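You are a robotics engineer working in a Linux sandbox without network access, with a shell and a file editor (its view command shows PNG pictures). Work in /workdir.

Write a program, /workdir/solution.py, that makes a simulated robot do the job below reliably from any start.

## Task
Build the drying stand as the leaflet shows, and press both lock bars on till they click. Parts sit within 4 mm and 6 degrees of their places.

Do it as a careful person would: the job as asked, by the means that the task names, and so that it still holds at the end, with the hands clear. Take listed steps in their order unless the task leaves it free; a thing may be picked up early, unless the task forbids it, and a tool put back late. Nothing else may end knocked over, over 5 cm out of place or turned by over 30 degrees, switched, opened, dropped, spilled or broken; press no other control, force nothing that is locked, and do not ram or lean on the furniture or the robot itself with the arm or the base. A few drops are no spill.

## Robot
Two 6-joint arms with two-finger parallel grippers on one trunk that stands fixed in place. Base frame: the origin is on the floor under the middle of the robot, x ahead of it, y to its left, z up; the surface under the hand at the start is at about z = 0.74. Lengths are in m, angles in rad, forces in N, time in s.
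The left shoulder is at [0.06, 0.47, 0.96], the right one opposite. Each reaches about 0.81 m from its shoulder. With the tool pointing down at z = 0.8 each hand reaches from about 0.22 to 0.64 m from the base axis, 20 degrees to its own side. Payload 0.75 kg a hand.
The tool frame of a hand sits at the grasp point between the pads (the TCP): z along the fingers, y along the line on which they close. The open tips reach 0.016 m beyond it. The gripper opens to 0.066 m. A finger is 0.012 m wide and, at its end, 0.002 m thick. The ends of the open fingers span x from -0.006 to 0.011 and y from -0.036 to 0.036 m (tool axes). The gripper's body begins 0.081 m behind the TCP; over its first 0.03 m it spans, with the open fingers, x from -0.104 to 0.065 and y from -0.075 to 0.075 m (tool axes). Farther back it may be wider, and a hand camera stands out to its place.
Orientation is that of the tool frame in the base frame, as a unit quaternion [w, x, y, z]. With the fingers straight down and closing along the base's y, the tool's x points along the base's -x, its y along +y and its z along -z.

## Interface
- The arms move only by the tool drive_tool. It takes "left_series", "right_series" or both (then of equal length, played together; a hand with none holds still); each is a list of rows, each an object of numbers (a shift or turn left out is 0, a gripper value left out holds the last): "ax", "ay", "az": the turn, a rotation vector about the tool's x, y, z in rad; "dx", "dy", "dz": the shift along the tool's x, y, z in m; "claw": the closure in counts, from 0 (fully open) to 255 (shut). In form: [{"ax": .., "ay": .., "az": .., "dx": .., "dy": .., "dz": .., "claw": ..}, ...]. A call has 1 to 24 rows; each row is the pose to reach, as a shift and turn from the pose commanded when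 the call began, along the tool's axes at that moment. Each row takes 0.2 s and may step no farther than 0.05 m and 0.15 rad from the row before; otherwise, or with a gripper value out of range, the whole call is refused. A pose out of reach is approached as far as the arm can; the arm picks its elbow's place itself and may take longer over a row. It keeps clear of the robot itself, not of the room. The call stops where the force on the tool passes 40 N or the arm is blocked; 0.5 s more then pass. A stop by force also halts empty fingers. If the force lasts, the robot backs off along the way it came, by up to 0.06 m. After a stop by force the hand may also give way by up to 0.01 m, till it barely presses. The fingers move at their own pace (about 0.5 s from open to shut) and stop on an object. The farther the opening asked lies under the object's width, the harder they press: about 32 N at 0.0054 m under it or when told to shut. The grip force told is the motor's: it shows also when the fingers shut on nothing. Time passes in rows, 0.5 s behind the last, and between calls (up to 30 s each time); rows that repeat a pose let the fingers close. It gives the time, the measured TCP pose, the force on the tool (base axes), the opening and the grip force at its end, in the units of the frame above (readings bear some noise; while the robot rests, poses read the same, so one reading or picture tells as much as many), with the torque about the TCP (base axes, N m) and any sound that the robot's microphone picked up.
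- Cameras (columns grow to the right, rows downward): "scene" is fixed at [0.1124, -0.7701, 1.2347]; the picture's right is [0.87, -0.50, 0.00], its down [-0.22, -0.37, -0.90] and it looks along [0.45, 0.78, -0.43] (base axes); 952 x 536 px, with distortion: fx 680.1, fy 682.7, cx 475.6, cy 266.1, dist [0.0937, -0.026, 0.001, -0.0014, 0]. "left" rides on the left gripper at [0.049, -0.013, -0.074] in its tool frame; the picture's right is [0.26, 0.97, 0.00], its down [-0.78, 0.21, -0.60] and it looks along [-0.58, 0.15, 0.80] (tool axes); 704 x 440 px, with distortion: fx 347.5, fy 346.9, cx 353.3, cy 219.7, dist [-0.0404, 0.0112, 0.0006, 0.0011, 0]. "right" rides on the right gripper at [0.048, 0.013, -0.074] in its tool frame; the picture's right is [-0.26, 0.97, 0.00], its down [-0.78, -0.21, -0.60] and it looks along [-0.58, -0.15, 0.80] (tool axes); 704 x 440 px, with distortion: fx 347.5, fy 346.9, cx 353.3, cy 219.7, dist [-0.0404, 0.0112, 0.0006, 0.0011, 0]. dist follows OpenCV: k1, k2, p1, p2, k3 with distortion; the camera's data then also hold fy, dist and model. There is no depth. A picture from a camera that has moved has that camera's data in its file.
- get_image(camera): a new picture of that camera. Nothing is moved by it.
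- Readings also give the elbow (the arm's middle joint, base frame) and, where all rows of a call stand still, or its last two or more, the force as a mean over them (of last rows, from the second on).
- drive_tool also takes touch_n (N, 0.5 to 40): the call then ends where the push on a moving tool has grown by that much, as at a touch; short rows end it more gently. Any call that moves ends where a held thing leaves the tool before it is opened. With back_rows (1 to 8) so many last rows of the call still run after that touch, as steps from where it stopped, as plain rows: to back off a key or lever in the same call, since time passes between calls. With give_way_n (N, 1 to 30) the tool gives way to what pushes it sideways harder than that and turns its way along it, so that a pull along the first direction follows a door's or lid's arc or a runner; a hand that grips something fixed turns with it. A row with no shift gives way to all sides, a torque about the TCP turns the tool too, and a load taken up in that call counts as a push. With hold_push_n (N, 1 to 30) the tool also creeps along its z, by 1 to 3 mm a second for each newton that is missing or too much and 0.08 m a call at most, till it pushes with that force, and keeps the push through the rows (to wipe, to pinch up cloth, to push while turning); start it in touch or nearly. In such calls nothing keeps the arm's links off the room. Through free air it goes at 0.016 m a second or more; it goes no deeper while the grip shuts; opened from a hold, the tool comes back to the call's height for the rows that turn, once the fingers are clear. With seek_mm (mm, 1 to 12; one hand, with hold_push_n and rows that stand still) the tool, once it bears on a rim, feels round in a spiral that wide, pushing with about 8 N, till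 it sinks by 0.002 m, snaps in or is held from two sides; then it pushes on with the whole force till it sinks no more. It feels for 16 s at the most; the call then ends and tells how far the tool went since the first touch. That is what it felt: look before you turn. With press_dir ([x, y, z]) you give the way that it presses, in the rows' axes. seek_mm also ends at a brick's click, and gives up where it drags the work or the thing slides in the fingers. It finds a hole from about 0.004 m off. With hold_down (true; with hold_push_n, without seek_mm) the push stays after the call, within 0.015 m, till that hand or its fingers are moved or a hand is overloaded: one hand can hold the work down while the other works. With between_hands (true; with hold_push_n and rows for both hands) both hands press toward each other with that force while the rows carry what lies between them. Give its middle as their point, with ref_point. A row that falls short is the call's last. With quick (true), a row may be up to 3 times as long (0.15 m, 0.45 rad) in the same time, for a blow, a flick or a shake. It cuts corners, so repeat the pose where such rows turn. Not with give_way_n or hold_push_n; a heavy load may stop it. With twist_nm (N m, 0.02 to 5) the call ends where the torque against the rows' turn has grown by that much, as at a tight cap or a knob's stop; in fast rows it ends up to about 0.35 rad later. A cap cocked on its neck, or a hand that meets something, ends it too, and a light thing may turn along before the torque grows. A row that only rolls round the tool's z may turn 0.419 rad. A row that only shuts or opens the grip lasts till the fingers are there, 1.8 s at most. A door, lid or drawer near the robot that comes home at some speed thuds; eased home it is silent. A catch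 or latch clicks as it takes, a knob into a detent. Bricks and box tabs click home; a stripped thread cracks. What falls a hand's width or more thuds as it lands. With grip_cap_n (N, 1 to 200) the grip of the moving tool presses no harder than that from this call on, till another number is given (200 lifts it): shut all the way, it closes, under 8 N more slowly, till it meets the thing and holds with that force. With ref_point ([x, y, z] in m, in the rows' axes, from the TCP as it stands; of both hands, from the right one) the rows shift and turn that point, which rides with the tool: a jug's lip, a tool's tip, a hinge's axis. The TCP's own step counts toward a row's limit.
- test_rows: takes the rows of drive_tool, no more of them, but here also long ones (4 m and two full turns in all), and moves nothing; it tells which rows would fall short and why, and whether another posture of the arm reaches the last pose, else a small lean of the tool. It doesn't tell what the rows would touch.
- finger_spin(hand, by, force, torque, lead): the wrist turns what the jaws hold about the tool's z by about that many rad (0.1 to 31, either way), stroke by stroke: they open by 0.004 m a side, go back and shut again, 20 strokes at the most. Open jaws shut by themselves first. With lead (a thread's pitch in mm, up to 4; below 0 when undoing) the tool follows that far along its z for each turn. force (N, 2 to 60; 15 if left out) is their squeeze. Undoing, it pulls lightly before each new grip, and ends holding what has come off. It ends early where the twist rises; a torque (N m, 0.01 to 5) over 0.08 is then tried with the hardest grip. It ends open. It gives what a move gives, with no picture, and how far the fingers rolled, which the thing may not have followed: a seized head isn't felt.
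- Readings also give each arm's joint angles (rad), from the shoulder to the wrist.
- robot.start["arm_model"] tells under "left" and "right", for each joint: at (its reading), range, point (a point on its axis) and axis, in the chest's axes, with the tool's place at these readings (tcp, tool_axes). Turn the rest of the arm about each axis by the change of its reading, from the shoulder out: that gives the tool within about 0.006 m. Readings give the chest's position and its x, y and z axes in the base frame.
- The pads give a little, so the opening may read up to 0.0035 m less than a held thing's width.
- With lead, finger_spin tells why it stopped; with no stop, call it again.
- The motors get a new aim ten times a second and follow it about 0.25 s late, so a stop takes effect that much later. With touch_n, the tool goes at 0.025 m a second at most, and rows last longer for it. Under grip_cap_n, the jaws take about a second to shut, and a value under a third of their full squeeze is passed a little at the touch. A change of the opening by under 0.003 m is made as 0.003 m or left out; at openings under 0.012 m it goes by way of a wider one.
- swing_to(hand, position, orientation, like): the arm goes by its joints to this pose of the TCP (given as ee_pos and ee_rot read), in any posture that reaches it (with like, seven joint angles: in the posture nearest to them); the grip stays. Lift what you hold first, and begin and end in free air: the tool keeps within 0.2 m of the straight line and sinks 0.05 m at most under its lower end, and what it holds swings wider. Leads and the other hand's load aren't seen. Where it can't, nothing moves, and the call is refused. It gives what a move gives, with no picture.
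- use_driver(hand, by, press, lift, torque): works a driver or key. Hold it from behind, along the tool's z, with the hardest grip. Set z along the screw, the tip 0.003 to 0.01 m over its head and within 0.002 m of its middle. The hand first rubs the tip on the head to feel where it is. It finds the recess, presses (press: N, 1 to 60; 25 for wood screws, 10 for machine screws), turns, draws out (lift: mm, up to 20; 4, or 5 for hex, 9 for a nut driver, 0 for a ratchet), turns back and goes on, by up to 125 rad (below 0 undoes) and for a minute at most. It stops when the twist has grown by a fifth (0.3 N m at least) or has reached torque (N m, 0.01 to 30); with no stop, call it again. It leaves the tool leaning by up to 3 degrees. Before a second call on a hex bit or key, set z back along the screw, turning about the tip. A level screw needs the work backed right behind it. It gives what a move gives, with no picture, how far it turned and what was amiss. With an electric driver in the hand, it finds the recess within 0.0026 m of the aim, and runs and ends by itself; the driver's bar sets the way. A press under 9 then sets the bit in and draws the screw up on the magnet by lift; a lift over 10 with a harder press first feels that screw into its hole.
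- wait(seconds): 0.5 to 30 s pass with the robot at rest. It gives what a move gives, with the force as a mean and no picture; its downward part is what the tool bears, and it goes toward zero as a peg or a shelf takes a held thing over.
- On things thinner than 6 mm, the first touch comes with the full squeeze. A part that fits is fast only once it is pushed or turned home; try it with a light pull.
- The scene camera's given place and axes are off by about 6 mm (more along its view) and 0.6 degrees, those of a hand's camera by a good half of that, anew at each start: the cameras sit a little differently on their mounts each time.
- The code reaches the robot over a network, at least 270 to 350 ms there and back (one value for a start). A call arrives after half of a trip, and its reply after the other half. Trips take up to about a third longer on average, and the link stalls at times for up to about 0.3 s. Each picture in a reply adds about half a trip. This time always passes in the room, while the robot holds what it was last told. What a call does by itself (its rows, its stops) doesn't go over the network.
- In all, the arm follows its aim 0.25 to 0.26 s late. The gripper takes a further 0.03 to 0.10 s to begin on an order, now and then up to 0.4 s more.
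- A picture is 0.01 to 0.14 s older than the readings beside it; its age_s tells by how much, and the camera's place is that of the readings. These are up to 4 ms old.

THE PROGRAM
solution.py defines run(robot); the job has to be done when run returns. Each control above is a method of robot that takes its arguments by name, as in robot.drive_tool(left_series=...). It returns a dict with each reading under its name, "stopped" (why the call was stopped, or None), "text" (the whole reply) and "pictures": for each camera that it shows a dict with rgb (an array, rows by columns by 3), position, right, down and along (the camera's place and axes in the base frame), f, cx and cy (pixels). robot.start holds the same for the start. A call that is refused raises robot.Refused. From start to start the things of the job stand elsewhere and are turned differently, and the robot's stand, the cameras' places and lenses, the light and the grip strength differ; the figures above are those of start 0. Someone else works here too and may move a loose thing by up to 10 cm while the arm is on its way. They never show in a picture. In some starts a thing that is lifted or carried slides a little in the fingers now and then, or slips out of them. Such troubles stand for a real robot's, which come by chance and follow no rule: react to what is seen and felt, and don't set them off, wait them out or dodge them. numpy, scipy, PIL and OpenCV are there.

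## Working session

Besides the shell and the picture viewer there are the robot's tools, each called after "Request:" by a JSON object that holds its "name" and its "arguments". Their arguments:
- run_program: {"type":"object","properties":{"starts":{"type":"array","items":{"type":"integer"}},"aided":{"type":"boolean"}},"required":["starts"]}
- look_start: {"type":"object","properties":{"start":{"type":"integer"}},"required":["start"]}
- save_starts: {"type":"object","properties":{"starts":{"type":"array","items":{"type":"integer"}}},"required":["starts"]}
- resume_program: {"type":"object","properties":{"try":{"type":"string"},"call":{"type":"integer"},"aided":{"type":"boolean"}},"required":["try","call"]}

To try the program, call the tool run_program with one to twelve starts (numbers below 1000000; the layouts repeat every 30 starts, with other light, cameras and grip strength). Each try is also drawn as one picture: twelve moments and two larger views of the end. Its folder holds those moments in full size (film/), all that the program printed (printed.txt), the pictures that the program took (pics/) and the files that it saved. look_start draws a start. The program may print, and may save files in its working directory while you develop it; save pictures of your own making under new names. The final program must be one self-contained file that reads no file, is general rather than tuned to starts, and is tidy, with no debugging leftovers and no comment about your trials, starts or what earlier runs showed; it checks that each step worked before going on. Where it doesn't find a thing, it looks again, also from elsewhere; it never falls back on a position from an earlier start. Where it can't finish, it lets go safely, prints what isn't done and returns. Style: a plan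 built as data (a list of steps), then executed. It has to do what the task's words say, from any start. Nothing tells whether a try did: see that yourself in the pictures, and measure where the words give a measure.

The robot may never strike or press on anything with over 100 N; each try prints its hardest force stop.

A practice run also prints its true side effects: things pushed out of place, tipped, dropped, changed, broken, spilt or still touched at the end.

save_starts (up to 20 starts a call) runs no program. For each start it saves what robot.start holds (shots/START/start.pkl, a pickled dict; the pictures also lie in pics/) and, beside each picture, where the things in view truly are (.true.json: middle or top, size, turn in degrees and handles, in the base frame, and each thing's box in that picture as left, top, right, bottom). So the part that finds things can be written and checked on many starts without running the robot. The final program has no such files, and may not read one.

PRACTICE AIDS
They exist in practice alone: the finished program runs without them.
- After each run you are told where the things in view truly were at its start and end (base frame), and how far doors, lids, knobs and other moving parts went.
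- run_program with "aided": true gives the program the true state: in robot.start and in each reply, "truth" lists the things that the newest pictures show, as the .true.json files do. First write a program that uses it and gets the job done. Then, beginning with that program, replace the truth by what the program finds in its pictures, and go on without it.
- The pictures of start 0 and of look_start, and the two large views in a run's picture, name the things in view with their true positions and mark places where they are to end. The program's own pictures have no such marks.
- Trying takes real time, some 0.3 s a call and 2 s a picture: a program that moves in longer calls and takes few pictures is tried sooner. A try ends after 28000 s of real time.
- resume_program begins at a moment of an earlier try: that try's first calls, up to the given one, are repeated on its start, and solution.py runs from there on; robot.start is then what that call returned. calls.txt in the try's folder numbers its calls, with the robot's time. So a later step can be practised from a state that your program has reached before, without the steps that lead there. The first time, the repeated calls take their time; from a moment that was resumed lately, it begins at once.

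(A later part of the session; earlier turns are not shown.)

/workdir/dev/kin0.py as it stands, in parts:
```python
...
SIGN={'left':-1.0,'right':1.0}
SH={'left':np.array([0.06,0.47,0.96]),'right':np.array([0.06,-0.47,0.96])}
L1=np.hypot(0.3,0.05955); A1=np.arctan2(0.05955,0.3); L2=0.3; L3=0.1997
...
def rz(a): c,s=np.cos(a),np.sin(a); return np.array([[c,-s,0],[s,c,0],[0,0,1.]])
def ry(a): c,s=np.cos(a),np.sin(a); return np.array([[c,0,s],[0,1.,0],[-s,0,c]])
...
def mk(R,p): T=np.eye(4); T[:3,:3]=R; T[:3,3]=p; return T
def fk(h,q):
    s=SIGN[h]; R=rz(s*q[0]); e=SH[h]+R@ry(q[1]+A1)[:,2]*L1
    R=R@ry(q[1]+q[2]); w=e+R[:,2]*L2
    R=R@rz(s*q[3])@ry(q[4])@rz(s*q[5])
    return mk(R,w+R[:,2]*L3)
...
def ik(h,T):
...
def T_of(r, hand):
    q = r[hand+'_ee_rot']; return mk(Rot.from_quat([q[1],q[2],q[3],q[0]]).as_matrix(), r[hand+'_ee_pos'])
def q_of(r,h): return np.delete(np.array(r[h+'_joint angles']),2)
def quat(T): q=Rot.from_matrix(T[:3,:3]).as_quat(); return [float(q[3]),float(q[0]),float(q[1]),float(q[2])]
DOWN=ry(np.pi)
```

View /workdir/dev/v.png

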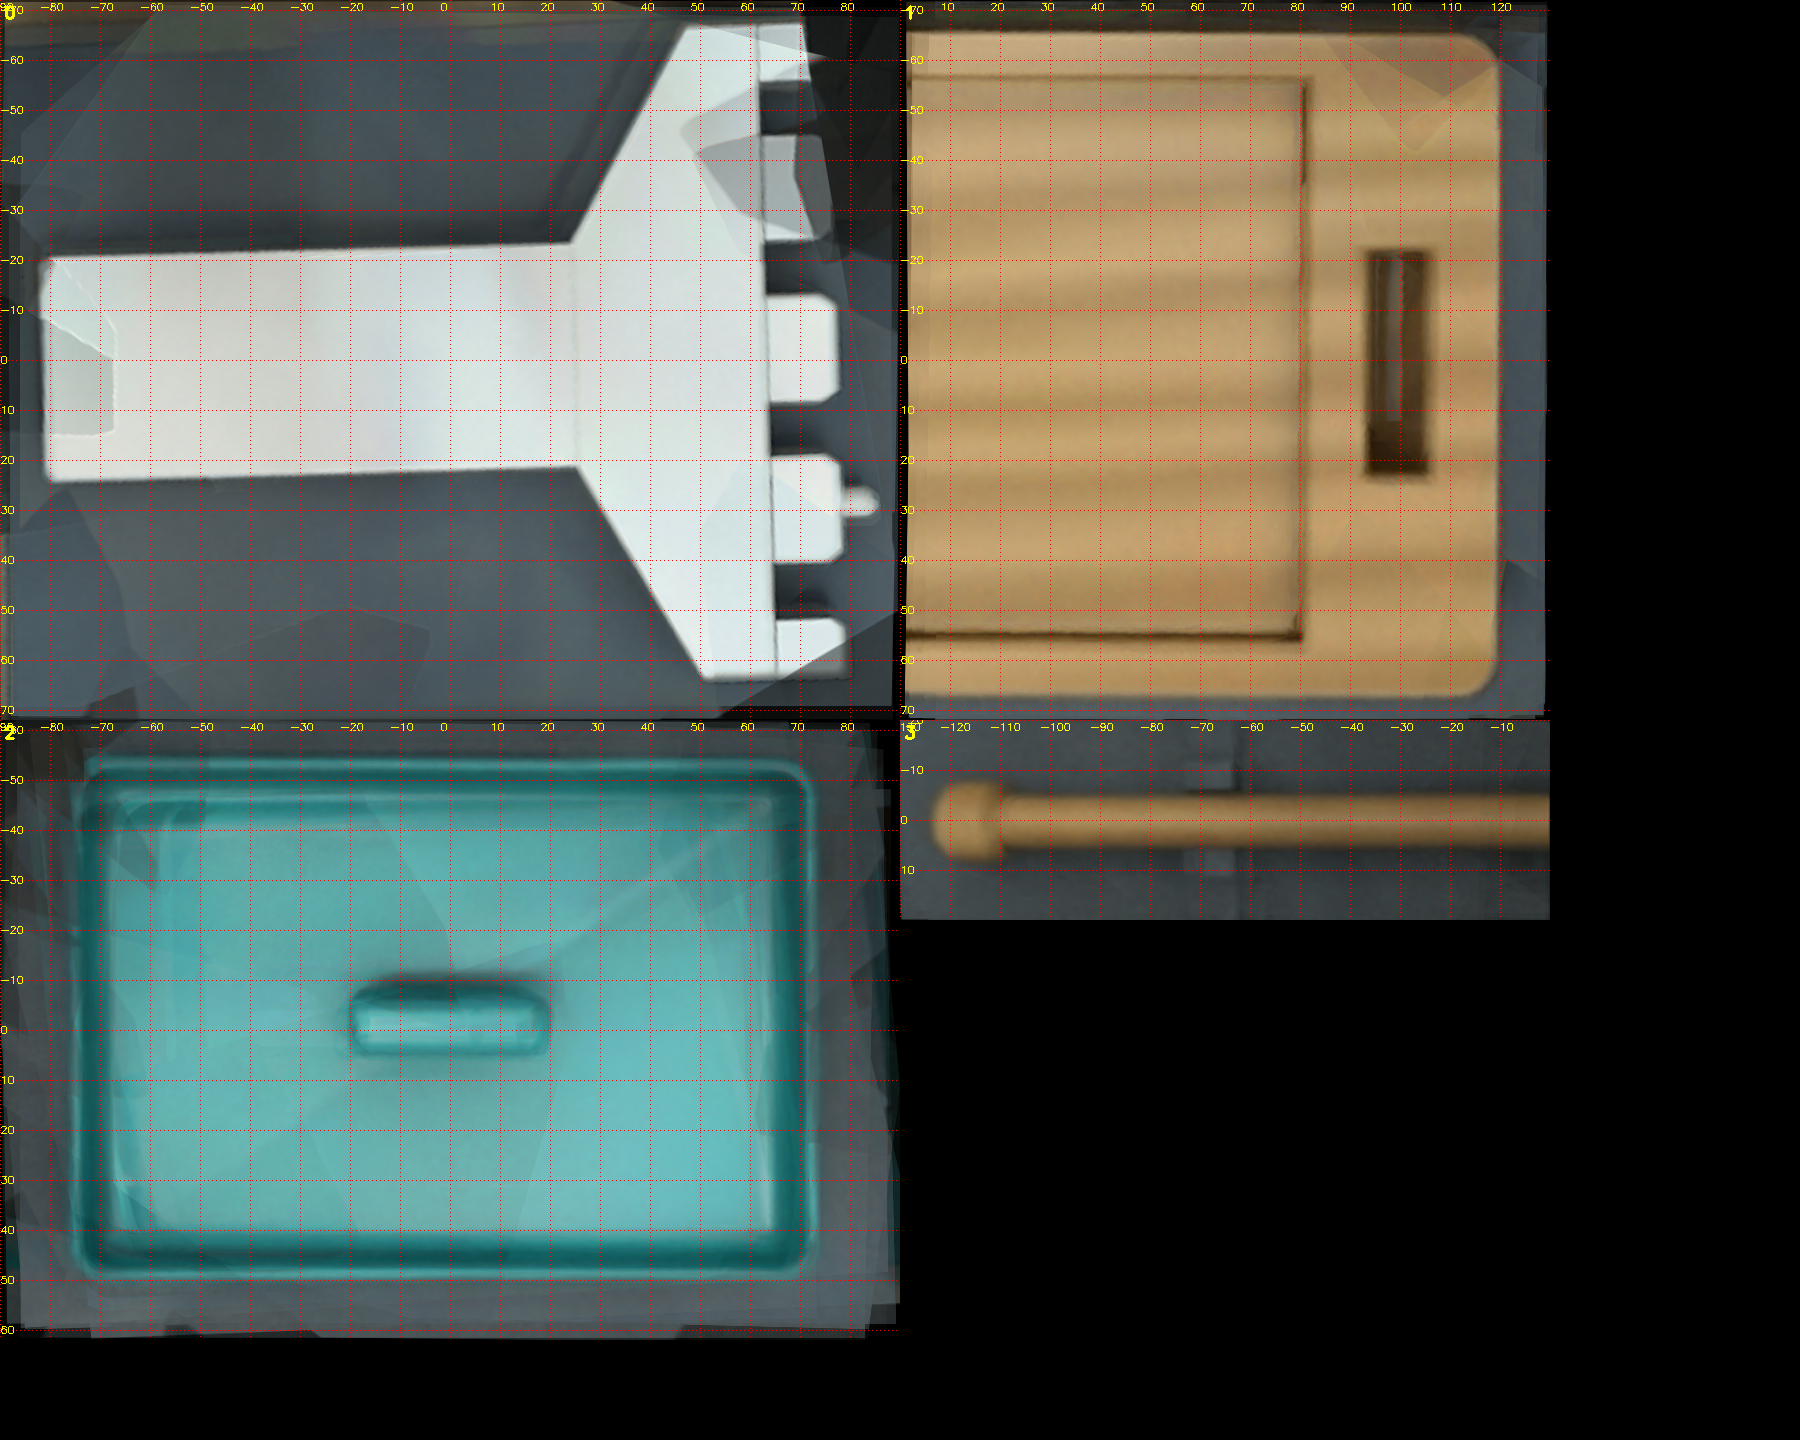

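```bash
cd /workdir/dev && cat > f1.py <<'EOF'
from kin0 import *
np.set_printoptions(suppress=True,linewidth=200,precision=4)
def frames(h,q):
    s=SIGN[h]; R=rz(s*q[0]); a0=np.array([0,0,s]); a1=R[:,1]; e=SH[h]+R@ry(q[1]+A1)[:,2]*L1
    R=R@ry(q[1]+q[2]); w=e+R[:,2]*L2; a3=s*R[:,2]
    R=R@rz(s*q[3]); a4=R[:,1]; R=R@ry(q[4]); a5=s*R[:,2]; R=R@rz(s*q[5]); t=w+R[:,2]*L3
    return np.array([SH[h],SH[h],e,w,w,w]),np.array([a0,a1,a1,a3,a4,a5]),mk(R,t)
def jac(h,q):
    P,A,T=frames(h,q); return np.vstack([np.cross(A,T[:3,3]-P).T,A.T])
def grav(h,q):
    P,A,T=frames(h,q); t=T[:3,3]
    ms=[(0.8,0.35*P[1]+0.65*P[2],1),(0.75,0.35*P[2]+0.65*P[3],2),(0.7,0.6*P[3]+0.4*t,5)]
    g=np.zeros(6)
    for m,c,k in ms: g[:k+1]+=(np.cross(c-P,[0,0,-9.81*m])*A).sum(1)[:k+1]
    return g
if __name__=='__main__':
  for s in (0,2,4,7):
    d=pickle.load(open(f'data/cal{s}.pkl','rb'))
    for h in ('right','left'):
        L=[l for l in d['log'] if l['hand']==h]
        Q=np.array([l['q'] for l in L]); E=np.array([q_of(l['r2'],h) for l in L])-Q; E0=np.array([q_of(l['r'],h) for l in L])-Q
        tau=np.array([jac(h,l['q']).T@np.r_[l['r2'][h+'_mean force'],l['r2'][h+'_wrist_torque']] for l in L]); G=np.array([grav(h,q) for q in Q])
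        D=np.diff(Q,axis=0)
        print(s,h,'creep',np.abs(E-E0).mean(0))
        for j in range(6):
            ok=np.abs(D[:,j])>0.06; S=np.sign(D[ok,j]); g=G[1:][ok,j]
            A=np.c_[np.ones(ok.sum()),g,S,S*abs(g)]; 
            if j in(1,2): A[:,0]=0
            c=np.linalg.lstsq(A,E[1:][ok,j],rcond=1e-6)[0]
            B=np.c_[E[:,j],G[:,j],np.ones(len(E))]; k=np.linalg.lstsq(B,tau[:,j],rcond=1e-6)[0]
            if s<4: print('   j',j,'const,g,s,s|g|',c,'rms %.4f'%np.std(A@c-E[1:][ok,j]),' tau~E,G,1',k,'rms %.3f'%np.std(B@k-tau[:,j]),'g %.2f'%abs(g).mean())
EOF
python3 f1.py
```

```text
0 right creep [0.0011 0.0012 0.0021 0.002  0.002  0.0009]
   j 0 const,g,s,s|g| [ 0.0005  0.     -0.0003  0.    ] rms 0.0025  tau~E,G,1 [48.9472  0.     -0.1827] rms 0.541 g 0.00
   j 1 const,g,s,s|g| [ 0.      0.0028 -0.005  -0.0014] rms 0.0011  tau~E,G,1 [14.8846  0.0428 -0.0555] rms 0.783 g 6.02
   j 2 const,g,s,s|g| [ 0.      0.0022 -0.0037 -0.0008] rms 0.0020  tau~E,G,1 [342.298   -0.1473  -1.8604] rms 0.908 g 3.27
   j 3 const,g,s,s|g| [-0.0006  0.0068 -0.0017 -0.0159] rms 0.0023  tau~E,G,1 [17.8381 -0.3689  0.0371] rms 0.149 g 0.12
   j 4 const,g,s,s|g| [ 0.0007  0.0119 -0.0027 -0.0046] rms 0.0025  tau~E,G,1 [-196.8778    1.1208    0.2008] rms 1.633 g 0.09
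   j 5 const,g,s,s|g| [-0.0016  0.     -0.0016 -0.    ] rms 0.0029  tau~E,G,1 [-0.5067  0.      0.0025] rms 0.038 g 0.00
0 left creep [0.0008 0.0012 0.0019 0.0033 0.0016 0.0009]
   j 0 const,g,s,s|g| [-0.0008  0.      0.0005  0.    ] rms 0.0011  tau~E,G,1 [-96.9272   0.       0.122 ] rms 0.632 g 0.00
   j 1 const,g,s,s|g| [ 0.      0.0028 -0.0058 -0.0011] rms 0.0018  tau~E,G,1 [17.5114  0.0836 -0.0749] rms 0.570 g 7.63
   j 2 const,g,s,s|g| [ 0.      0.002  -0.0103  0.0013] rms 0.0025  tau~E,G,1 [345.2446  -3.9412  11.4458] rms 1.469 g 3.46
   j 3 const,g,s,s|g| [-0.001   0.0141 -0.0017 -0.007 ] rms 0.0033  tau~E,G,1 [-0.947   0.4608 -0.0545] rms 0.111 g 0.11
   j 4 const,g,s,s|g| [ 0.0033 -0.0103 -0.0054  0.0093] rms 0.0014  tau~E,G,1 [-81.6072  -5.1772   0.6894] rms 1.985 g 0.10
   j 5 const,g,s,s|g| [-0.0008  0.     -0.0008 -0.    ] rms 0.0033  tau~E,G,1 [-4.6759  0.     -0.0032] rms 0.030 g 0.00
2 right creep [0.0009 0.0008 0.0025 0.0017 0.0013 0.0011]
   j 0 const,g,s,s|g| [ 0.0004  0.     -0.0008  0.    ] rms 0.0027  tau~E,G,1 [-30.5903   0.       0.0585] rms 0.536 g 0.00
   j 1 const,g,s,s|g| [ 0.      0.0029  0.0022 -0.0024] rms 0.0012  tau~E,G,1 [-30.3849   0.0938   0.4531] rms 0.652 g 6.85
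   j 2 const,g,s,s|g| [ 0.      0.0022  0.0051 -0.0038] rms 0.0020  tau~E,G,1 [378.6747   0.1724  -3.1694] rms 1.074 g 3.28
   j 3 const,g,s,s|g| [ 0.0002  0.0212 -0.0024  0.0123] rms 0.0024  tau~E,G,1 [30.8619 -0.0682 -0.0524] rms 0.158 g 0.10
   j 4 const,g,s,s|g| [ 0.0006  0.0138 -0.0026 -0.008 ] rms 0.0026  tau~E,G,1 [-301.2928    8.2556    0.5108] rms 1.950 g 0.07
   j 5 const,g,s,s|g| [-0.002  0.    -0.002 -0.   ] rms 0.0030  tau~E,G,1 [ 2.5383  0.     -0.0018] rms 0.033 g 0.00
2 left creep [0.0002 0.0014 0.0023 0.002  0.0015 0.0014]
   j 0 const,g,s,s|g| [-0.0008  0.     -0.0001  0.    ] rms 0.0013  tau~E,G,1 [-18.5801   0.      -0.4421] rms 0.841 g 0.00
   j 1 const,g,s,s|g| [ 0.      0.0028 -0.0072 -0.0007] rms 0.0017  tau~E,G,1 [21.9106  0.0399 -0.1443] rms 0.791 g 6.80
   j 2 const,g,s,s|g| [ 0.      0.0015 -0.0141  0.0028] rms 0.0026  tau~E,G,1 [369.2927  -0.4915  -0.5051] rms 1.547 g 3.34
   j 3 const,g,s,s|g| [-0.      0.0096 -0.0022 -0.001 ] rms 0.0026  tau~E,G,1 [19.4415 -0.3011  0.0454] rms 0.180 g 0.16
   j 4 const,g,s,s|g| [ 0.0023  0.0087  0.0008 -0.0238] rms 0.0023  tau~E,G,1 [ 4.9466 -0.7808 -0.2799] rms 2.125 g 0.12
   j 5 const,g,s,s|g| [-0.0012  0.     -0.0012 -0.    ] rms 0.0039  tau~E,G,1 [6.5691 0.     0.0165] rms 0.043 g 0.00
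4 right creep [0.0001 0.0016 0.0023 0.002  0.0016 0.0013]
4 left creep [0.0001 0.0011 0.0023 0.0024 0.0015 0.0011]
7 right creep [0.0002 0.0009 0.0022 0.0017 0.0012 0.0008]
7 left creep [0.0001 0.0013 0.0023 0.0022 0.0016 0.0005]
```

```bash
cd /workdir && cat > dev/drv0.py <<'EOF'
class Drv:
    def __init__(s,robot): s.robot=robot; s.cmd={}; s.log=[]; s.r=robot.start
    def rec(s,h,tag,r): 
        s.r=r; s.log.append(dict(hand=h,tag=tag,cmd=s.cmd[h].copy(),r={k:v for k,v in r.items() if k not in('truth',)})); return r
    def swing(s,h,T,tag='swing'):
        q=ik(h,T)[0]; s.cmd[h]=T.copy()
        return s.rec(h,tag,s.robot.swing_to(hand=h,position=[float(x) for x in T[:3,3]],orientation=quat(T),like=[float(x) for x in np.insert(q,2,0)]))
    def rows(s,h,Ts,tag='',claw=None,**kw):
        rows=[]
        for T in Ts:
            D=np.linalg.inv(s.cmd[h])@T; v=Rot.from_matrix(D[:3,:3]).as_rotvec()
            rows.append(dict(zip(('dx','dy','dz','ax','ay','az'),map(float,np.r_[D[:3,3],v]))))
            if claw is not None: rows[-1]['claw']=claw
        r=s.robot.drive_tool(**{h+'_series':rows},**kw); s.cmd[h]=Ts[-1].copy()
        if r['stopped']: print('STOP',r['stopped'])
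        return s.rec(h,tag,r)
    def move(s,h,T,tag='',n=None,hold=0,**kw):
        A=s.cmd[h]; v=Rot.from_matrix(T[:3,:3]@A[:3,:3].T).as_rotvec(); d=T[:3,3]-A[:3,3]
        n=n or int(max(np.linalg.norm(d)/0.03,np.linalg.norm(v)/0.14))+1
        return s.rows(h,[mk(Rot.from_rotvec(v*k/n).as_matrix()@A[:3,:3],A[:3,3]+d*k/n) for k in range(1,n+1)]+[T]*hold,tag,**kw)
    def shift(s,h,d,**kw): T=s.cmd[h].copy(); T[:3,3]+=d; return s.move(h,T,**kw)
    def pic(s,cam,tag=''):
        im=s.robot.get_image(camera=cam); s.log.append(dict(hand=cam,tag='pic'+tag,pic=im['pictures'][cam],truth=im.get('truth'),r=s.r)); return im
    def save(s): pickle.dump(dict(start=s.robot.start,log=s.log),open('log.pkl','wb')); print(' '*2500)
EOF
cat dev/kin0.py dev/drv0.py > solution.py; cat >> solution.py <<'EOF'
def run(robot):
    D=Drv(robot); th=robot.start['truth']; rng=np.random.default_rng(int(robot.start['left_ee_pos'][0]*1e4))
    board=np.array([t for t in th if 'board' in t['name']][0]['centre'])
    try:
        for h in ('left','right'):
            D.swing(h,mk(ry(-0.9)@DOWN,[0.52,-SIGN[h]*0.3,1.08]))
            for c in (0,40,80,120,160,190,215,255):
                r=D.move(h,D.cmd[h],claw=c,hold=2); D.pic(h,'finger'); print(h,c,r[h+'_finger_gap'])
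            D.swing(h,mk(DOWN,[0.3,-SIGN[h]*0.45,1.05]))
        for h,T in (('right',mk(DOWN,[0.42,-0.1,0.93])),('right',mk(rz(1.5)@ry(-1.0)@DOWN,[0.42,-0.1,0.95])),('left',mk(DOWN,[0.38,0.25,0.92]))):
            D.swing(h,T)
            for i in range(22):
                sc=rng.choice([0.002,0.005,0.02])
                U=mk(Rot.from_rotvec(rng.normal(size=3)*sc*1.5).as_matrix()@T[:3,:3],T[:3,3]+rng.uniform(-1,1,3)*sc*np.array([1,1,2]))
                D.move(h,U,'id',n=int(rng.choice([2,3,6])))
                if i%2: D.rec(h,'wait',robot.wait(seconds=0.5))
                if i%8==1: D.rec(h,'wait2',robot.wait(seconds=3))
            if h=='right': D.swing(h,mk(DOWN,[0.3,-0.4,1.0]))
        h='right'
        D.move(h,mk(DOWN,[board[0]-0.115,board[1]-0.155,0.80]),claw=255)
        for i in range(14):
            r=D.move(h,mk(DOWN,[board[0]-0.115,board[1]-0.155,0.775-0.003*i]),'press'); print(D.cmd[h][:3,3],r['right_ee_pos'],r['right_force'])
            if r['right_force'][2]>28: break
        D.shift(h,[0,0,0.06])
        r=D.shift(h,[0,0,-0.06],touch_n=8,tag='touch'); print(r['text'][:300], r['right_ee_pos'],r['right_force'])
        r=D.shift(h,[0,0,0.06]); print(r['right_ee_pos'],r['right_force'])
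        D.swing(h,mk(DOWN,[board[0]-0.105,board[1]-0.116,0.82]))
        D.move(h,D.cmd[h],claw=100)
        r=D.shift(h,[0,0,-0.07],touch_n=8,tag='touch'); print(r['right_ee_pos'],r['right_force'])
        r=D.move(h,D.cmd[h],claw=255,hold=3); print(r['right_finger_gap'],r['right_finger_force'])
        D.shift(h,[0,0,0.1]); D.pic('right','bar')
        D.swing(h,mk(rz(np.pi/2)@ry(-1.3)@DOWN,[0.36,-0.03,1.0]))
        for p in ([0.36,0.06,1.07],[0.36,0.03,1.09],[0.34,0.02,1.03]):
            D.swing('left',mk(rz(-np.pi/2)@ry(-0.85)@DOWN,p)); D.move('left',D.cmd['left'],claw=0,hold=2); D.pic('left','bar')
        D.pic('scene','bar')
    finally: D.save()
EOF
```

```text
(no output)
```

Request:
{"name": "run_program", "arguments": {"starts": [2,9,28], "aided": true}}

```text
start 2: the program crashed; ended at 275 s after 167 calls; force stops 0; side effects: dr lock2 is still touched; picture: runs/005_start2/film.png
truly, at the start (base frame, m): bamboo stand base middle [0.483, -0.04, 0.758], turned -90.0 degrees; drip tray middle [0.318, -0.04, 0.76], turned -88.0 degrees; stand upright middle [0.326, -0.248, 0.752], turned 2.0 degrees; stand upright middle [0.522, -0.248, 0.752], turned 2.0 degrees; bamboo rail middle [0.403, 0.219, 0.756], turned 0.0 degrees; bamboo rail middle [0.403, 0.185, 0.756], turned 0.0 degrees; bamboo rail middle [0.403, 0.151, 0.756], turned 0.0 degrees; bamboo rail middle [0.403, 0.117, 0.756], turned 0.0 degrees; lock bar middle [0.318, 0.076, 0.753], turned -90.0 degrees; lock bar middle [0.318, -0.156, 0.753], turned -90.0 degrees; stand parts board middle [0.423, -0.04, 0.748], turned -90.0 degrees; yellow t-shirt middle [0.471, 0.4, 0.772], its own corners (two of the hem, then the upper outer ends) [[0.392, 0.395, 0.741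], [0.464, 0.404, 0.741], [0.52, 0.301, 0.741], [0.416, 0.476, 0.741]], the middle of its top edge [0.555, 0.377, 0.745], 20% lying open
truly, at the end (base frame, m): bamboo stand base middle [0.483, -0.04, 0.758], turned -90.0 degrees; drip tray middle [0.318, -0.04, 0.76], turned -88.0 degrees; stand upright middle [0.326, -0.248, 0.752], turned 2.0 degrees; stand upright middle [0.522, -0.248, 0.752], turned 2.0 degrees; bamboo rail middle [0.403, 0.219, 0.756], turned 0.0 degrees; bamboo rail middle [0.403, 0.185, 0.756], turned 0.0 degrees; bamboo rail middle [0.403, 0.151, 0.756], turned 0.0 degrees; bamboo rail middle [0.403, 0.117, 0.756], turned 0.0 degrees; lock bar middle [0.318, 0.076, 0.753], turned -90.0 degrees; lock bar middle [0.314, -0.152, 0.845], turned -87.0 degrees; stand parts board middle [0.423, -0.04, 0.748], turned -90.0 degrees; yellow t-shirt middle [0.471, 0.4, 0.772], its own corners (two of the hem, then the upper outer ends) [[0.392, 0.395, 0.741], [0.464, 0.404, 0.741], [0.52, 0.301, 0.741], [0.416, 0.476, 0.741]], the middle of its top edge [0.555, 0.377, 0.745], 20% lying open
                                                                                                                                                                                                                                                                                                                                                                                                                                                                                                                                                                                                                                                                                                                                                                                                                                                                                                                                                                                                                                                                                                                                                                                                                                                                                                                 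                                                                                                                                                                                                                                                      
Traceback (most recent call last):
  File "solution.py", line 89, in run
    D.swing(h,mk(rz(np.pi/2)@ry(-1.3)@DOWN,[0.36,-0.03,1.0]))
    ~~~~~~~^^^^^^^^^^^^^^^^^^^^^^^^^^^^^^^^^^^^^^^^^^^^^^^^^^
  File "solution.py", line 40, in swing
    return s.rec(h,tag,s.robot.swing_to(hand=h,position=[float(x) for x in T[:3,3]],orientation=quat(T),like=[float(x) for x in np.insert(q,2,0)]))
                       ~~~~~~~~~~~~~~~~^^^^^^^^^^^^^^^^^^^^^^^^^^^^^^^^^^^^^^^^^^^^^^^^^^^^^^^^^^^^^^^^^^^^^^^^^^^^^^^^^^^^^^^^^^^^^^^^^^^^^^^^^^^
Refused: it found no way there; nothing moved

start 9: the program crashed; ended at 272 s after 168 calls; force stops 0; side effects: dr lock2 is still touched; picture: runs/005_start9/film.png
truly, at the start (base frame, m): bamboo stand base middle [0.483, -0.04, 0.758], turned -90.0 degrees; drip tray middle [0.318, -0.04, 0.76], turned -88.0 degrees; stand upright middle [0.325, -0.248, 0.752], turned 2.0 degrees; stand upright middle [0.521, -0.248, 0.752], turned 2.0 degrees; bamboo rail middle [0.403, 0.219, 0.756], turned 0.0 degrees; bamboo rail middle [0.403, 0.185, 0.756], turned 0.0 degrees; bamboo rail middle [0.403, 0.151, 0.756], turned 0.0 degrees; bamboo rail middle [0.403, 0.117, 0.756], turned 0.0 degrees; lock bar middle [0.318, 0.076, 0.753], turned -90.0 degrees; lock bar middle [0.318, -0.156, 0.753], turned -90.0 degrees; stand parts board middle [0.423, -0.04, 0.748], turned -90.0 degrees; yellow t-shirt middle [0.471, 0.399, 0.772], its own corners (two of the hem, then the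 upper outer ends) [[0.392, 0.395, 0.741], [0.464, 0.403, 0.741], [0.52, 0.301, 0.741], [0.416, 0.476, 0.741]], the middle of its top edge [0.555, 0.377, 0.745], 20% lying open; drying stand leaflet middle [0.753, 0.051, 0.873], turned -95.0 degrees
truly, at the end (base frame, m): bamboo stand base middle [0.483, -0.04, 0.758], turned -90.0 degrees; drip tray middle [0.318, -0.04, 0.76], turned -88.0 degrees; stand upright middle [0.326, -0.248, 0.752], turned 2.0 degrees; stand upright middle [0.522, -0.248, 0.752], turned 2.0 degrees; bamboo rail middle [0.403, 0.219, 0.756], turned 0.0 degrees; bamboo rail middle [0.403, 0.185, 0.756], turned 0.0 degrees; bamboo rail middle [0.403, 0.151, 0.756], turned 0.0 degrees; bamboo rail middle [0.403, 0.117, 0.756], turned 0.0 degrees; lock bar middle [0.318, 0.076, 0.753], turned -90.0 degrees; lock bar middle [0.316, -0.163, 0.845], turned -88.0 degrees; stand parts board middle [0.423, -0.04, 0.748], turned -90.0 degrees; yellow t-shirt middle [0.471, 0.399, 0.772], its own corners (two of the hem, then the upper outer ends) [[0.392, 0.395, 0.741], [0.464, 0.403, 0.741], [0.52, 0.301, 0.741], [0.416, 0.476, 0.741]], the middle of its top edge [0.555, 0.377, 0.745], 20% lying open; blue mailer right front ear middle [0.459, -0.134, 0.541], turned to -0.0 degrees (shut 90.0, open 0.0); blue mailer right outer wall middle [0.553, -0.14, 0.541], turned to 0.0 degrees (shut 90.0, open 0.0); blue mailer right inner wall middle [0.553, -0.209, 0.541], turned to 0.0 degrees (shut 90.0, open 0.0); drying stand leaflet middle [0.753, 0.051, 0.873], turned -95.0 degrees
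truly, parts that move: blue mailer right front ear turns from 90 (shut) to 0 (open) degrees: -0 at the start, -0 to -0 on the way, -0 at the end; blue mailer right outer wall turns from 90 (shut) to 0 (open) degrees: 0 at the start, 0 to 0 on the way, 0 at the end; blue mailer right inner wall turns from 90 (shut) to 0 (open) degrees: 0 at the start, 0 to 0 on the way, 0 at the end
                                                                                                                                                                                                                                                                                                                                                                                                                                                                                                                                                                                                                                                                                                                                                                                                                                                                                                                                                                                                                                                                                                                                                                                                                                                                                                                                                                                                                                                                                                                                                                       
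Traceback (most recent call last):
  File "solution.py", line 89, in run
    D.swing(h,mk(rz(np.pi/2)@ry(-1.3)@DOWN,[0.36,-0.03,1.0]))
    ~~~~~~~^^^^^^^^^^^^^^^^^^^^^^^^^^^^^^^^^^^^^^^^^^^^^^^^^^
  File "solution.py", line 40, in swing
    return s.rec(h,tag,s.robot.swing_to(hand=h,position=[float(x) for x in T[:3,3]],orientation=quat(T),like=[float(x) for x in np.insert(q,2,0)]))
                       ~~~~~~~~~~~~~~~~^^^^^^^^^^^^^^^^^^^^^^^^^^^^^^^^^^^^^^^^^^^^^^^^^^^^^^^^^^^^^^^^^^^^^^^^^^^^^^^^^^^^^^^^^^^^^^^^^^^^^^^^^^^
Refused: it found no way there; nothing moved

start 28: the program crashed; ended at 261 s after 168 calls; force stops 0; side effects: dr lock2 is still touched; picture: runs/005_start28/film.png
truly, at the start (base frame, m): bamboo stand base middle [0.483, -0.04, 0.758], turned -90.0 degrees; drip tray middle [0.318, -0.04, 0.76], turned -88.0 degrees; stand upright middle [0.325, -0.248, 0.752], turned 2.0 degrees; stand upright middle [0.521, -0.248, 0.752], turned 2.0 degrees; bamboo rail middle [0.403, 0.219, 0.756], turned 0.0 degrees; bamboo rail middle [0.403, 0.185, 0.756], turned 0.0 degrees; bamboo rail middle [0.403, 0.151, 0.756], turned 0.0 degrees; bamboo rail middle [0.403, 0.117, 0.756], turned 0.0 degrees; lock bar middle [0.318, 0.076, 0.753], turned -90.0 degrees; lock bar middle [0.318, -0.156, 0.753], turned -90.0 degrees; yellow t-shirt middle [0.471, 0.399, 0.772], its own corners (two of the hem, then the upper outer ends) [[0.392, 0.395, 0.741], [0.464, 0.403, 0.741], [0.52, 0.301, 0.741], [0.416, 0.476, 0.741]], the middle of its top edge [0.555, 0.377, 0.745], 20% lying open; stand parts board middle [0.423, -0.04, 0.748], turned -90.0 degrees
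truly, at the end (base frame, m): bamboo stand base middle [0.483, -0.04, 0.758], turned -90.0 degrees; drip tray middle [0.318, -0.04, 0.76], turned -88.0 degrees; stand upright middle [0.326, -0.248, 0.752], turned 2.0 degrees; stand upright middle [0.522, -0.248, 0.752], turned 2.0 degrees; bamboo rail middle [0.403, 0.219, 0.756], turned 0.0 degrees; bamboo rail middle [0.403, 0.185, 0.756], turned 0.0 degrees; bamboo rail middle [0.403, 0.151, 0.756], turned 0.0 degrees; bamboo rail middle [0.403, 0.117, 0.756], turned 0.0 degrees; lock bar middle [0.318, 0.076, 0.753], turned -90.0 degrees; lock bar middle [0.314, -0.165, 0.844], turned -90.0 degrees; stand parts board middle [0.423, -0.04, 0.748], turned -90.0 degrees; yellow t-shirt middle [0.471, 0.399, 0.772], its own corners (two of the hem, then the upper outer ends) [[0.392, 0.395, 0.741], [0.464, 0.403, 0.741], [0.52, 0.301, 0.741], [0.416, 0.476, 0.741]], the middle of its top edge [0.555, 0.377, 0.745], 20% lying open
                                                                                                                                                                                                                                                                                                                                                                                                                                                                                                                                                                                                                                                                                                                                                                                                                                                                                                                                                                                                                                                                                                                                                                                                                                                                                                                                                                                                                                                        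                                                                                                               
Traceback (most recent call last):
  File "solution.py", line 89, in run
    D.swing(h,mk(rz(np.pi/2)@ry(-1.3)@DOWN,[0.36,-0.03,1.0]))
    ~~~~~~~^^^^^^^^^^^^^^^^^^^^^^^^^^^^^^^^^^^^^^^^^^^^^^^^^^
  File "solution.py", line 40, in swing
    return s.rec(h,tag,s.robot.swing_to(hand=h,position=[float(x) for x in T[:3,3]],orientation=quat(T),like=[float(x) for x in np.insert(q,2,0)]))
                       ~~~~~~~~~~~~~~~~^^^^^^^^^^^^^^^^^^^^^^^^^^^^^^^^^^^^^^^^^^^^^^^^^^^^^^^^^^^^^^^^^^^^^^^^^^^^^^^^^^^^^^^^^^^^^^^^^^^^^^^^^^^
Refused: it found no way there; nothing moved
```

```bash
cd /workdir; sed -i "s/; print(' '\*2500)//" dev/drv0.py; for s in 2 9 28; do cp runs/005_start$s/log.pkl dev/data/id$s.pkl; done; grep -v '^left_\|^ ' runs/005_start2/printed.txt | cut -c1-200 | head -42; cd dev; cat > f2.py <<'EOF'
from f1 import *
d=pickle.load(open('data/id2.pkl','rb'))
prev=None;n=0
for l in d['log']:
    if l['tag'] not in('id','wait','wait2','swing'): continue
    h=l['hand']; qc=ik(h,l['cmd'])[0]; q=ik(h,T_of(l['r'],h))[0]
    if l['tag']!='swing' and n<36:
        n+=1; print(l['tag'].ljust(5),'dcmd',((qc-prev[0])*1e3).round().astype(int),'dq',((q-prev[1])*1e3).round(1),'err',((q-qc)*1e3).round(1),l['r'][h+'_force'])
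    prev=(qc,q)
EOF
python3 f2.py
```

```text
left 0 0.066
left 40 0.056
left 80 0.045
left 120 0.035
left 160 0.025
left 190 0.017
left 215 0.01
left 255 0.0
right 0 0.066
right 40 0.056
right 80 0.045
right 120 0.035
right 160 0.025
right 190 0.017
right 215 0.01
right 255 0.0
[ 0.308 -0.195  0.775] [0.3053, -0.1995, 0.7734] [-2.2, -3.1, 2.2]
[ 0.308 -0.195  0.772] [0.3057, -0.1991, 0.7691] [-2.0, -2.5, 3.1]
[ 0.308 -0.195  0.769] [0.3058, -0.1989, 0.7667] [-1.8, -2.9, 3.9]
[ 0.308 -0.195  0.766] [0.3058, -0.1989, 0.7634] [-2.5, -2.6, 3.9]
[ 0.308 -0.195  0.763] [0.306, -0.1986, 0.7624] [-3.1, -4.4, 12.8]
[ 0.308 -0.195  0.76 ] [0.3061, -0.1985, 0.7623] [-6.4, -7.7, 22.5]
[ 0.308 -0.195  0.757] [0.3062, -0.1985, 0.7622] [-6.6, -9.9, 32.0]
STOP stopped in row 3 (right hand): the force on the tool changed by as much as was asked; the commanded pose now lies on the row's line, as far along as the tool got
clock: 261.8
[0.3046, -0.2003, 0.8149] [-0.3, -0.8, -5.5]
STOP stopped in row 3 (right hand): the force on the tool changed by as much as was asked; the commanded pose now lies on the row's line, as far along as the tool got
[0.3171, -0.1572, 0.7628] [0.5, 2.0, -0.9]
0.0152 33.0
Traceback (most recent call last):
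Refused: it found no way there; nothing moved
id    dcmd [  6  -7  43  -1 -47  -1] dq [  2.9  -1.   26.9  -3.1 -45.7   3.5] err [-0.9 14.3 -2.9 -2.1  8.2  2.1] [2.8, 3.1, 2.8]
id    dcmd [ -5   9 -20 -12  19   6] dq [-1.7  3.4 -5.2 -5.6 10.4 -0.7] err [ 2.2  8.7 12.   4.6 -0.3 -4.3] [-9.8, -9.7, -2.1]
wait  dcmd [0 0 0 0 0 0] dq [-0.3  0.5 -1.2  0.   0.7  1.7] err [ 2.   9.1 10.8  4.6  0.4 -2.6] [-8.9, -7.7, -1.2]
wait2 dcmd [0 0 0 0 0 0] dq [-0.4  1.2 -2.8 -0.   1.6 -0.4] err [ 1.5 10.4  8.   4.6  2.  -3. ] [-7.3, -6.6, -1.0]
id    dcmd [  3 -11  -3   5   1   5] dq [-0.2  0.7 -4.4  1.5  2.2  5.6] err [-2.1 22.6  6.5  1.   3.8 -2. ] [-1.4, -2.1, -2.3]
id    dcmd [-7 -7  1 13 27 -4] dq [-3.6 -0.1  0.4 10.3 15.1 -1.4] err [ 1.7 29.   6.  -1.4 -8.3  0.2] [5.2, 5.0, -1.1]
wait  dcmd [0 0 0 0 0 0] dq [-0.5 -0.7  0.6 -0.   0.1 -0.5] err [ 1.1 28.3  6.6 -1.4 -8.2 -0.3] [7.5, 6.8, -0.3]
id    dcmd [ -5  10 -36   0  20 -32] dq [ -4.2  -0.6 -26.7   0.8  25.9 -32.3] err [ 2.4 17.5 16.  -0.1 -1.8 -0.2] [-4.9, -4.9, -2.8]
id    dcmd [  7  16  11  -1 -28  29] dq [  2.2   3.3   0.7  -2.6 -23.8  30.5] err [-2.1  4.6  6.1 -2.   2.5  1.6] [-1.3, -0.5, 3.8]
wait  dcmd [0 0 0 0 0 0] dq [ 0.4 -0.   1.4 -0.  -1.4 -1.6] err [-1.7  4.6  7.5 -2.   1.2  0. ] [-1.3, -1.0, 3.1]
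id    dcmd [  2  14 -25  -3  15   0] dq [ 1.  11.5 -8.9  1.5  1.7  0.8] err [ -3.    2.4  23.    2.  -11.6   0.5] [-10.1, -10.8, -3.0]
id    dcmd [ -1 -11  12  -2   3  -3] dq [ 0.4  1.8 -4.3 -4.1 15.3 -3. ] err [-1.8 14.8  6.7 -0.6  0.6  0.4] [-4.6, -4.3, -0.9]
wait  dcmd [0 0 0 0 0 0] dq [ 0.1  0.2 -0.7  0.   0.5  0.1] err [-1.6 15.1  5.9 -0.6  1.1  0.5] [-4.4, -4.4, -0.4]
id    dcmd [ -3 -12  14   0  -7  -6] dq [ -0.6  -1.7  13.1   1.4 -10.1  -2.9] err [ 0.9 25.   4.9  1.  -1.8  4. ] [9.1, 9.5, 0.4]
id    dcmd [  5 -12  46 -12 -38   0] dq [  0.6  -0.5  31.3 -10.1 -23.6  -5.5] err [-3.5 36.2 -9.7  3.2 12.9 -1.8] [11.4, 10.3, 0.0]
wait  dcmd [0 0 0 0 0 0] dq [ 0.  -0.6  1.  -0.  -0.4  0. ] err [-3.5 35.6 -8.7  3.2 12.5 -1.8] [9.0, 9.6, 0.2]
wait2 dcmd [0 0 0 0 0 0] dq [ 0.3 -0.9  7.  -0.  -6.1  0.3] err [-3.2 34.7 -1.7  3.2  6.4 -1.5] [12.3, 11.5, 0.0]
id    dcmd [-3 -6 17 19 -8  6] dq [ 0.3 -3.2 16.7 13.1 -9.4  5.7] err [-0.1 37.1 -2.3 -2.9  5.4 -1.4] [9.2, 9.8, -1.6]
id    dcmd [  17   32 -144  -14  141   34] dq [  15.5    3.5 -118.7  -11.3  128.3   36.8] err [-1.6  8.9 23.  -0.  -7.6  1.7] [-6.9, -8.6, -3.3]
wait  dcmd [0 0 0 0 0 0] dq [ 1.  -0.4 -0.6 -1.4 -0.3  1.1] err [-0.7  8.5 22.4 -1.4 -7.9  2.8] [-7.5, -8.9, -3.8]
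id    dcmd [-16 -24  95   9 -97 -34] dq [-11.4  -1.5  74.7   5.7 -86.2 -33.6] err [ 4.2 31.1  2.1 -4.5  2.9  3.5] [10.5, 10.8, 1.1]
id    dcmd [ 43 -32   8  26 -26   5] dq [ 37.  -29.1  13.   24.9 -30.    2.9] err [-1.3 33.5  6.8 -6.1 -1.5  1.4] [10.8, 12.8, -0.2]
wait  dcmd [0 0 0 0 0 0] dq [-1.1 -0.7  0.9  2.9 -0.3 -3.6] err [-2.4 32.8  7.7 -3.2 -1.8 -2.2] [10.8, 11.6, 0.5]
id    dcmd [-28  35 -16 -36  18   6] dq [-28.8   8.5 -11.2 -29.7  19.2   2.1] err [-2.7  5.8 12.5  3.3 -0.4 -6.1] [-9.8, -10.6, -1.3]
id    dcmd [-11   5  -7   9  11  -7] dq [-2.9  7.6 -7.1  0.2 10.8 -1. ] err [ 5.   8.2 11.9 -5.1 -0.7 -0. ] [-10.0, -10.4, -2.1]
wait  dcmd [0 0 0 0 0 0] dq [-0.7 -0.3  0.5  1.4 -1.7 -0.9] err [ 4.3  7.9 12.4 -3.7 -2.3 -0.9] [-8.0, -9.3, -1.8]
id    dcmd [-2 -6 11 -3 -8  1] dq [-4.4  0.8 -2.4 -0.   1.6  1.6] err [ 1.9 15.  -1.  -1.2  7.  -0.8] [-5.0, -4.9, -0.5]
id    dcmd [ 35 -65   8  10  28  61] dq [ 30.3 -45.   12.1   8.3  15.6  61.1] err [-3.  34.9  3.1 -3.  -5.7 -0.8] [9.3, 9.6, -0.9]
wait  dcmd [0 0 0 0 0 0] dq [-0.2  0.1 -0.9  1.5  2.1 -0.3] err [-3.2 35.   2.2 -1.5 -3.6 -1.1] [9.2, 9.2, -2.0]
wait2 dcmd [0 0 0 0 0 0] dq [ 0.4 -1.8  0.1 -0.   1.7  0.5] err [-2.7 33.2  2.3 -1.5 -1.9 -0.7] [7.3, 8.1, -0.6]
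id    dcmd [-32  66 -33   4 -12 -51] dq [-27.8  38.4 -20.4   3.   -6.5 -48.3] err [ 1.   6.  15.4 -2.   3.5  1.9] [-9.6, -9.5, -1.9]
id    dcmd [ -4   6   9 -15  -3 -13] dq [ -2.5   9.3   0.3  -8.6  -6.6 -13.3] err [ 2.   9.2  6.4  4.7 -0.3  1.3] [-8.2, -7.7, -1.7]
wait  dcmd [0 0 0 0 0 0] dq [-0.3  0.6 -1.  -0.   0.4 -0.3] err [1.8 9.8 5.4 4.7 0.1 1.1] [-7.0, -7.1, -1.0]
id    dcmd [-2 -8 12  5 -5 -3] dq [-0.8  0.7 -0.5  1.4  1.2 -1. ] err [ 2.6 18.4 -7.4  0.8  6.7  3.3] [1.8, 2.4, 2.0]
id    dcmd [ 13 -77   6  -7  36  21] dq [  7.7 -59.7  13.8  -3.3  23.4  16.2] err [-2.7 35.4  0.2  4.1 -5.9 -1.3] [10.9, 10.1, 0.8]
wait  dcmd [0 0 0 0 0 0] dq [ 0.2 -1.5  2.2  0.1  2.1  0.1] err [-2.5 33.9  2.4  4.1 -3.8 -1.1] [10.4, 11.0, -0.2]
```

```bash
cd /workdir/dev; cat > f2.py <<'EOF'
from f1 import *
d=pickle.load(open(f'data/id{sys.argv[1]}.pkl','rb'))
prev=None;n=0
for l in d['log']:
    if l['tag'] not in('id','wait','wait2','swing'): continue
    h=l['hand']; C=l['cmd']; T=T_of(l['r'],h); qc=ik(h,l['cmd'])[0]
    if l['tag']!='swing':
        n+=1
        if int(sys.argv[2])<=n<int(sys.argv[3]): print(l['tag'].ljust(5),'%.1f'%(l['r']['clock']-prev[2]),'dcmd',((C-prev[0])[:3,3]*1e3).round(1),'err',((T-C)[:3,3]*1e3).round(1),(Rot.from_matrix(T[:3,:3]@C[:3,:3].T).as_rotvec()*1e3).round(),'qerr',((q_of(l['r'],h)-qc)*1e3).round(),'fk',((fk(h,q_of(l['r'],h))-T)[:3,3]*1e3).round(1))
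    prev=(C,T,l['r']['clock'])
EOF
python3 f2.py 2 8 36 | tr -s ' '; python3 f2.py 2 38 56 | tr -s ' '
```

```text
id 2.0 dcmd [5.2 1.2 5.5] err [ -3.7 -2. -13.7] [-23. 22. 3.] qerr [ 1. 18. 14. 1. -0. -2.] fk [ 0.5 -0.2 0.6]
id 1.6 dcmd [ -0.5 4.2 -11.5] err [-0.5 -2.6 -4.2] [-11. 8. -3.] qerr [-3. 6. 5. -1. 5. -2.] fk [ 0.1 -0.5 -0.2]
wait 1.4 dcmd [0. 0. 0.] err [-0.7 -2.5 -4.6] [-11. 8. -1.] qerr [-1. 6. 5. -1. 4. -2.] fk [-0.3 0.3 0.2]
id 1.5 dcmd [1.3 2.4 0.2] err [-1.6 -3.3 -8. ] [-8. 11. -4.] qerr [-2. 4. 21. 2. -9. -1.] fk [-0.4 0.5 -0. ]
id 2.1 dcmd [-1.7 -2.8 2. ] err [-0.9 -2.4 -9.6] [-16. 15. -2.] qerr [-1. 15. 7. 0. 1. -1.] fk [-0.4 0.5 0.2]
wait 1.5 dcmd [0. 0. 0.] err [-0.9 -2.3 -9.5] [-16. 15. -2.] qerr [-1. 15. 7. 0. 1. -1.] fk [-0.4 0.4 0.1]
id 2.1 dcmd [ 0.1 -2.4 1.8] err [ -1.7 -0.8 -14.3] [-19. 20. -3.] qerr [ 2. 26. 3. 1. 1. 3.] fk [-0.6 0.3 -0.1]
id 2.2 dcmd [-2.4 -2.2 -7.5] err [ -0.4 -2.1 -15.7] [-26. 30. -2.] qerr [ -3. 36. -10. 4. 14. -2.] fk [-0.5 0.2 0.1]
wait 1.4 dcmd [0. 0. 0.] err [ -0.5 -2.2 -15.7] [-26. 30. -2.] qerr [ -3. 36. -10. 4. 12. -2.] fk [-0.2 0.6 0.1]
wait2 3.9 dcmd [0. 0. 0.] err [ -1. -2.5 -17.3] [-26. 30. -2.] qerr [-3. 34. -1. 4. 6. -2.] fk [-0.4 0.1 0.1]
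id 1.2 dcmd [-3.5 -0.2 -2.3] err [ -1.1 -2.1 -18.2] [-31. 26. 2.] qerr [-0. 39. -4. -3. 7. -3.] fk [-0. -0. -0.2]
id 1.6 dcmd [-0.5 8. 26.5] err [ -2.1 -3.4 -11.3] [-18. 17. -3.] qerr [-2. 8. 24. 1. -9. 1.] fk [-0. 0. 0.2]
wait 1.4 dcmd [0. 0. 0.] err [ -2.1 -3.1 -10.9] [-18. 15. -3.] qerr [-2. 8. 23. 1. -9. 2.] fk [ 0.2 -0.1 0.1]
id 1.3 dcmd [ 3.3 -6.3 -15.9] err [ -2.5 -0.7 -16.5] [-29. 22. 1.] qerr [ 4. 31. 1. -4. 3. 1.] fk [-0. 0.3 0.4]
id 2.1 dcmd [-17.3 21.3 14. ] err [ -0.1 -2.9 -19.4] [-33. 22. -2.] qerr [-1. 34. 7. -3. -1. -2.] fk [-0.5 0.3 -0.5]
wait 1.4 dcmd [0. 0. 0.] err [ -0.2 -3. -19.3] [-31. 23. 0.] qerr [-1. 32. 9. -3. -1. -2.] fk [-0.7 0.1 -0.1]
id 1.3 dcmd [ 15.8 -15.1 -13.7] err [-1.7 -2.8 -6.7] [-11. 15. 3.] qerr [-3. 6. 12. 4. -0. -8.] fk [-0. 0.2 0.1]
id 1.3 dcmd [ 2.2 -3.2 -0.8] err [-3.3 -1.1 -7.7] [-17. 10. 6.] qerr [ 4. 8. 12. -3. -0. -1.] fk [-0.1 -0.2 0.1]
wait 1.3 dcmd [0. 0. 0.] err [-3.1 -1. -7.7] [-15. 10. 6.] qerr [ 4. 9. 12. -3. -0. -1.] fk [-0.3 -0.3 -0.4]
id 2.2 dcmd [ 0.4 -1.8 -0. ] err [-1.7 -0.7 -7.4] [-16. 14. 3.] qerr [ 3. 15. -1. -0. 8. -2.] fk [-0.7 0.4 -0.1]
id 2.1 dcmd [-19.2 8.9 30.8] err [ 1.7 -1.3 -18.7] [-26. 19. -2.] qerr [-2. 35. 1. -2. -4. -2.] fk [-0.4 0.4 0.5]
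wait 1.4 dcmd [0. 0. 0.] err [ 1.4 -1.3 -18.5] [-26. 21. -2.] qerr [-2. 35. 1. -2. -4. -2.] fk [-0.1 0.4 0.3]
wait2 4.0 dcmd [0. 0. 0.] err [ 1. -1.4 -17.6] [-26. 21. -2.] qerr [-2. 33. 3. -2. -4. -2.] fk [ 0. 0.1 -0.2]
id 1.3 dcmd [ 17.8 -3.6 -23.5] err [-3.3 -3.2 -7.7] [-19. 16. -1.] qerr [ 1. 6. 16. -2. 3. 1.] fk [-0.2 0.1 -0.3]
id 2.1 dcmd [ 2.2 -4.7 -5.9] err [-2.7 0.1 -6.7] [-8. 14. 0.] qerr [ 1. 10. 5. 6. 1. 0.] fk [ 0.3 -0.1 0. ]
wait 1.4 dcmd [0. 0. 0.] err [-2.5 0.1 -6.7] [-8. 14. 0.] qerr [ 1. 10. 5. 6. 1. 0.] fk [ 0.1 -0.1 0. ]
id 2.1 dcmd [-1.3 -1. 0.4] err [-1.1 0.9 -7.3] [-12. 13. -1.] qerr [ 2. 18. -8. 1. 6. 3.] fk [0.1 0.1 0.2]
id 1.3 dcmd [-9.3 -2. 37.2] err [ 1.2 0.5 -18. ] [-19. 23. -2.] qerr [-3. 34. 0. 4. -6. -1.] fk [ 0.4 -0.4 0.8]
id 2.1 dcmd [ 2.2 -1.1 -1.7] err [-4.8 -1.1 -9.4] [-14. 20. -1.] qerr [ 5. 5. 17. -2. -5. 5.] fk [-0.1 0.1 0.6]
wait 1.3 dcmd [0. 0. 0.] err [-4.5 -1. -9.2] [-14. 20. -1.] qerr [ 5. 7. 15. -2. -5. 5.] fk [0.1 0.2 0.1]
wait2 3.9 dcmd [0. 0. 0.] err [-4. -0.6 -8.4] [-11. 19. 0.] qerr [ 4. 7. 14. -2. -5. 5.] fk [ 0.2 -0.4 -0.4]
id 1.3 dcmd [-3.1 2.5 -3.3] err [-0.9 -1.7 -4.4] [-7. 13. 2.] qerr [ -3. 6. 3. -10. 5. 9.] fk [-0.4 -0.1 -0.3]
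id 1.4 dcmd [ 3.9 -0.8 -2.7] err [-4. -0.3 -7.3] [-12. 14. 1.] qerr [ 5. 5. 12. -5. -5. 4.] fk [ 0. -0.3 -0.2]
wait 1.5 dcmd [0. 0. 0.] err [-3.8 -0.2 -7.3] [-13. 15. 0.] qerr [ 5. 6. 11. -5. -3. 4.] fk [-0.3 -0.2 -0.3]
id 1.5 dcmd [ 14.3 -12.2 34.2] err [ -4.7 0.1 -18.9] [-24. 31. 7.] qerr [ 5. 28. 13. -4. -1. -5.] fk [ 0.2 -0. -0.2]
id 1.2 dcmd [-20.2 7.9 -33.3] err [-0.8 -1.7 -3.5] [-8. 5. 6.] qerr [ -4. 6. 0. -13. 5. 3.] fk [ 0.3 -0.3 -0.5]
wait 1.5 dcmd [0. 0. 0.] err [-0.7 -1.7 -4.4] [-8. 7. 6.] qerr [ -4. 6. 0. -11. 5. 3.] fk [ 0.3 -0.1 0.7]
id 1.3 dcmd [3.4 0.5 0.9] err [-3. -1.3 -7. ] [-8. 13. 7.] qerr [ 0. 9. 6. -5. 5. -2.] fk [0.1 0.3 0.2]
id 2.2 dcmd [-1.9 3.5 8.5] err [ -2.9 -3.9 -16.1] [-19. 27. 1.] qerr [-3. 21. 17. -0. -1. -8.] fk [-0.3 0.5 -0. ]
wait 1.5 dcmd [0. 0. 0.] err [ -3. -3.5 -15.6] [-18. 26. 0.] qerr [-3. 21. 16. -0. 1. -8.] fk [-0.3 0.3 -0.1]
id 2.1 dcmd [ 5.2 16.6 15.9] err [ -1.5 -2.8 -12.3] [-17. 24. -2.] qerr [-2. 16. 10. -7. 1. 6.] fk [-0.2 0.3 -0.2]
id 1.3 dcmd [ -8.4 -21.7 5.5] err [ -1.4 2.6 -14.4] [-16. 22. 6.] qerr [ 6. 31. -2. -2. -2. -3.] fk [ 0.2 -0.4 -0.4]
wait 1.4 dcmd [0. 0. 0.] err [ -1.6 2.2 -14.6] [-16. 21. 8.] qerr [ 6. 30. -2. -2. -2. -3.] fk [0.4 0. 0.3]
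wait2 3.9 dcmd [0. 0. 0.] err [ -1.5 1.7 -14.4] [-17. 21. 6.] qerr [ 6. 28. 0. -2. -2. -3.] fk [-0.2 0.2 0.4]
id 1.3 dcmd [ 6.1 7.7 -26. ] err [-2.9 1.5 -3.8] [-11. -2. 8.] qerr [ 7. 3. 2. -12. -5. 1.] fk [-0.1 -0.2 -0.1]
id 2.1 dcmd [ 9.1 -11.3 -18.7] err [-1.1 1.4 -3.5] [-14. 2. -1.] qerr [ 8. 4. -1. -12. -11. 9.] fk [-0.4 0.3 -0.5]
```

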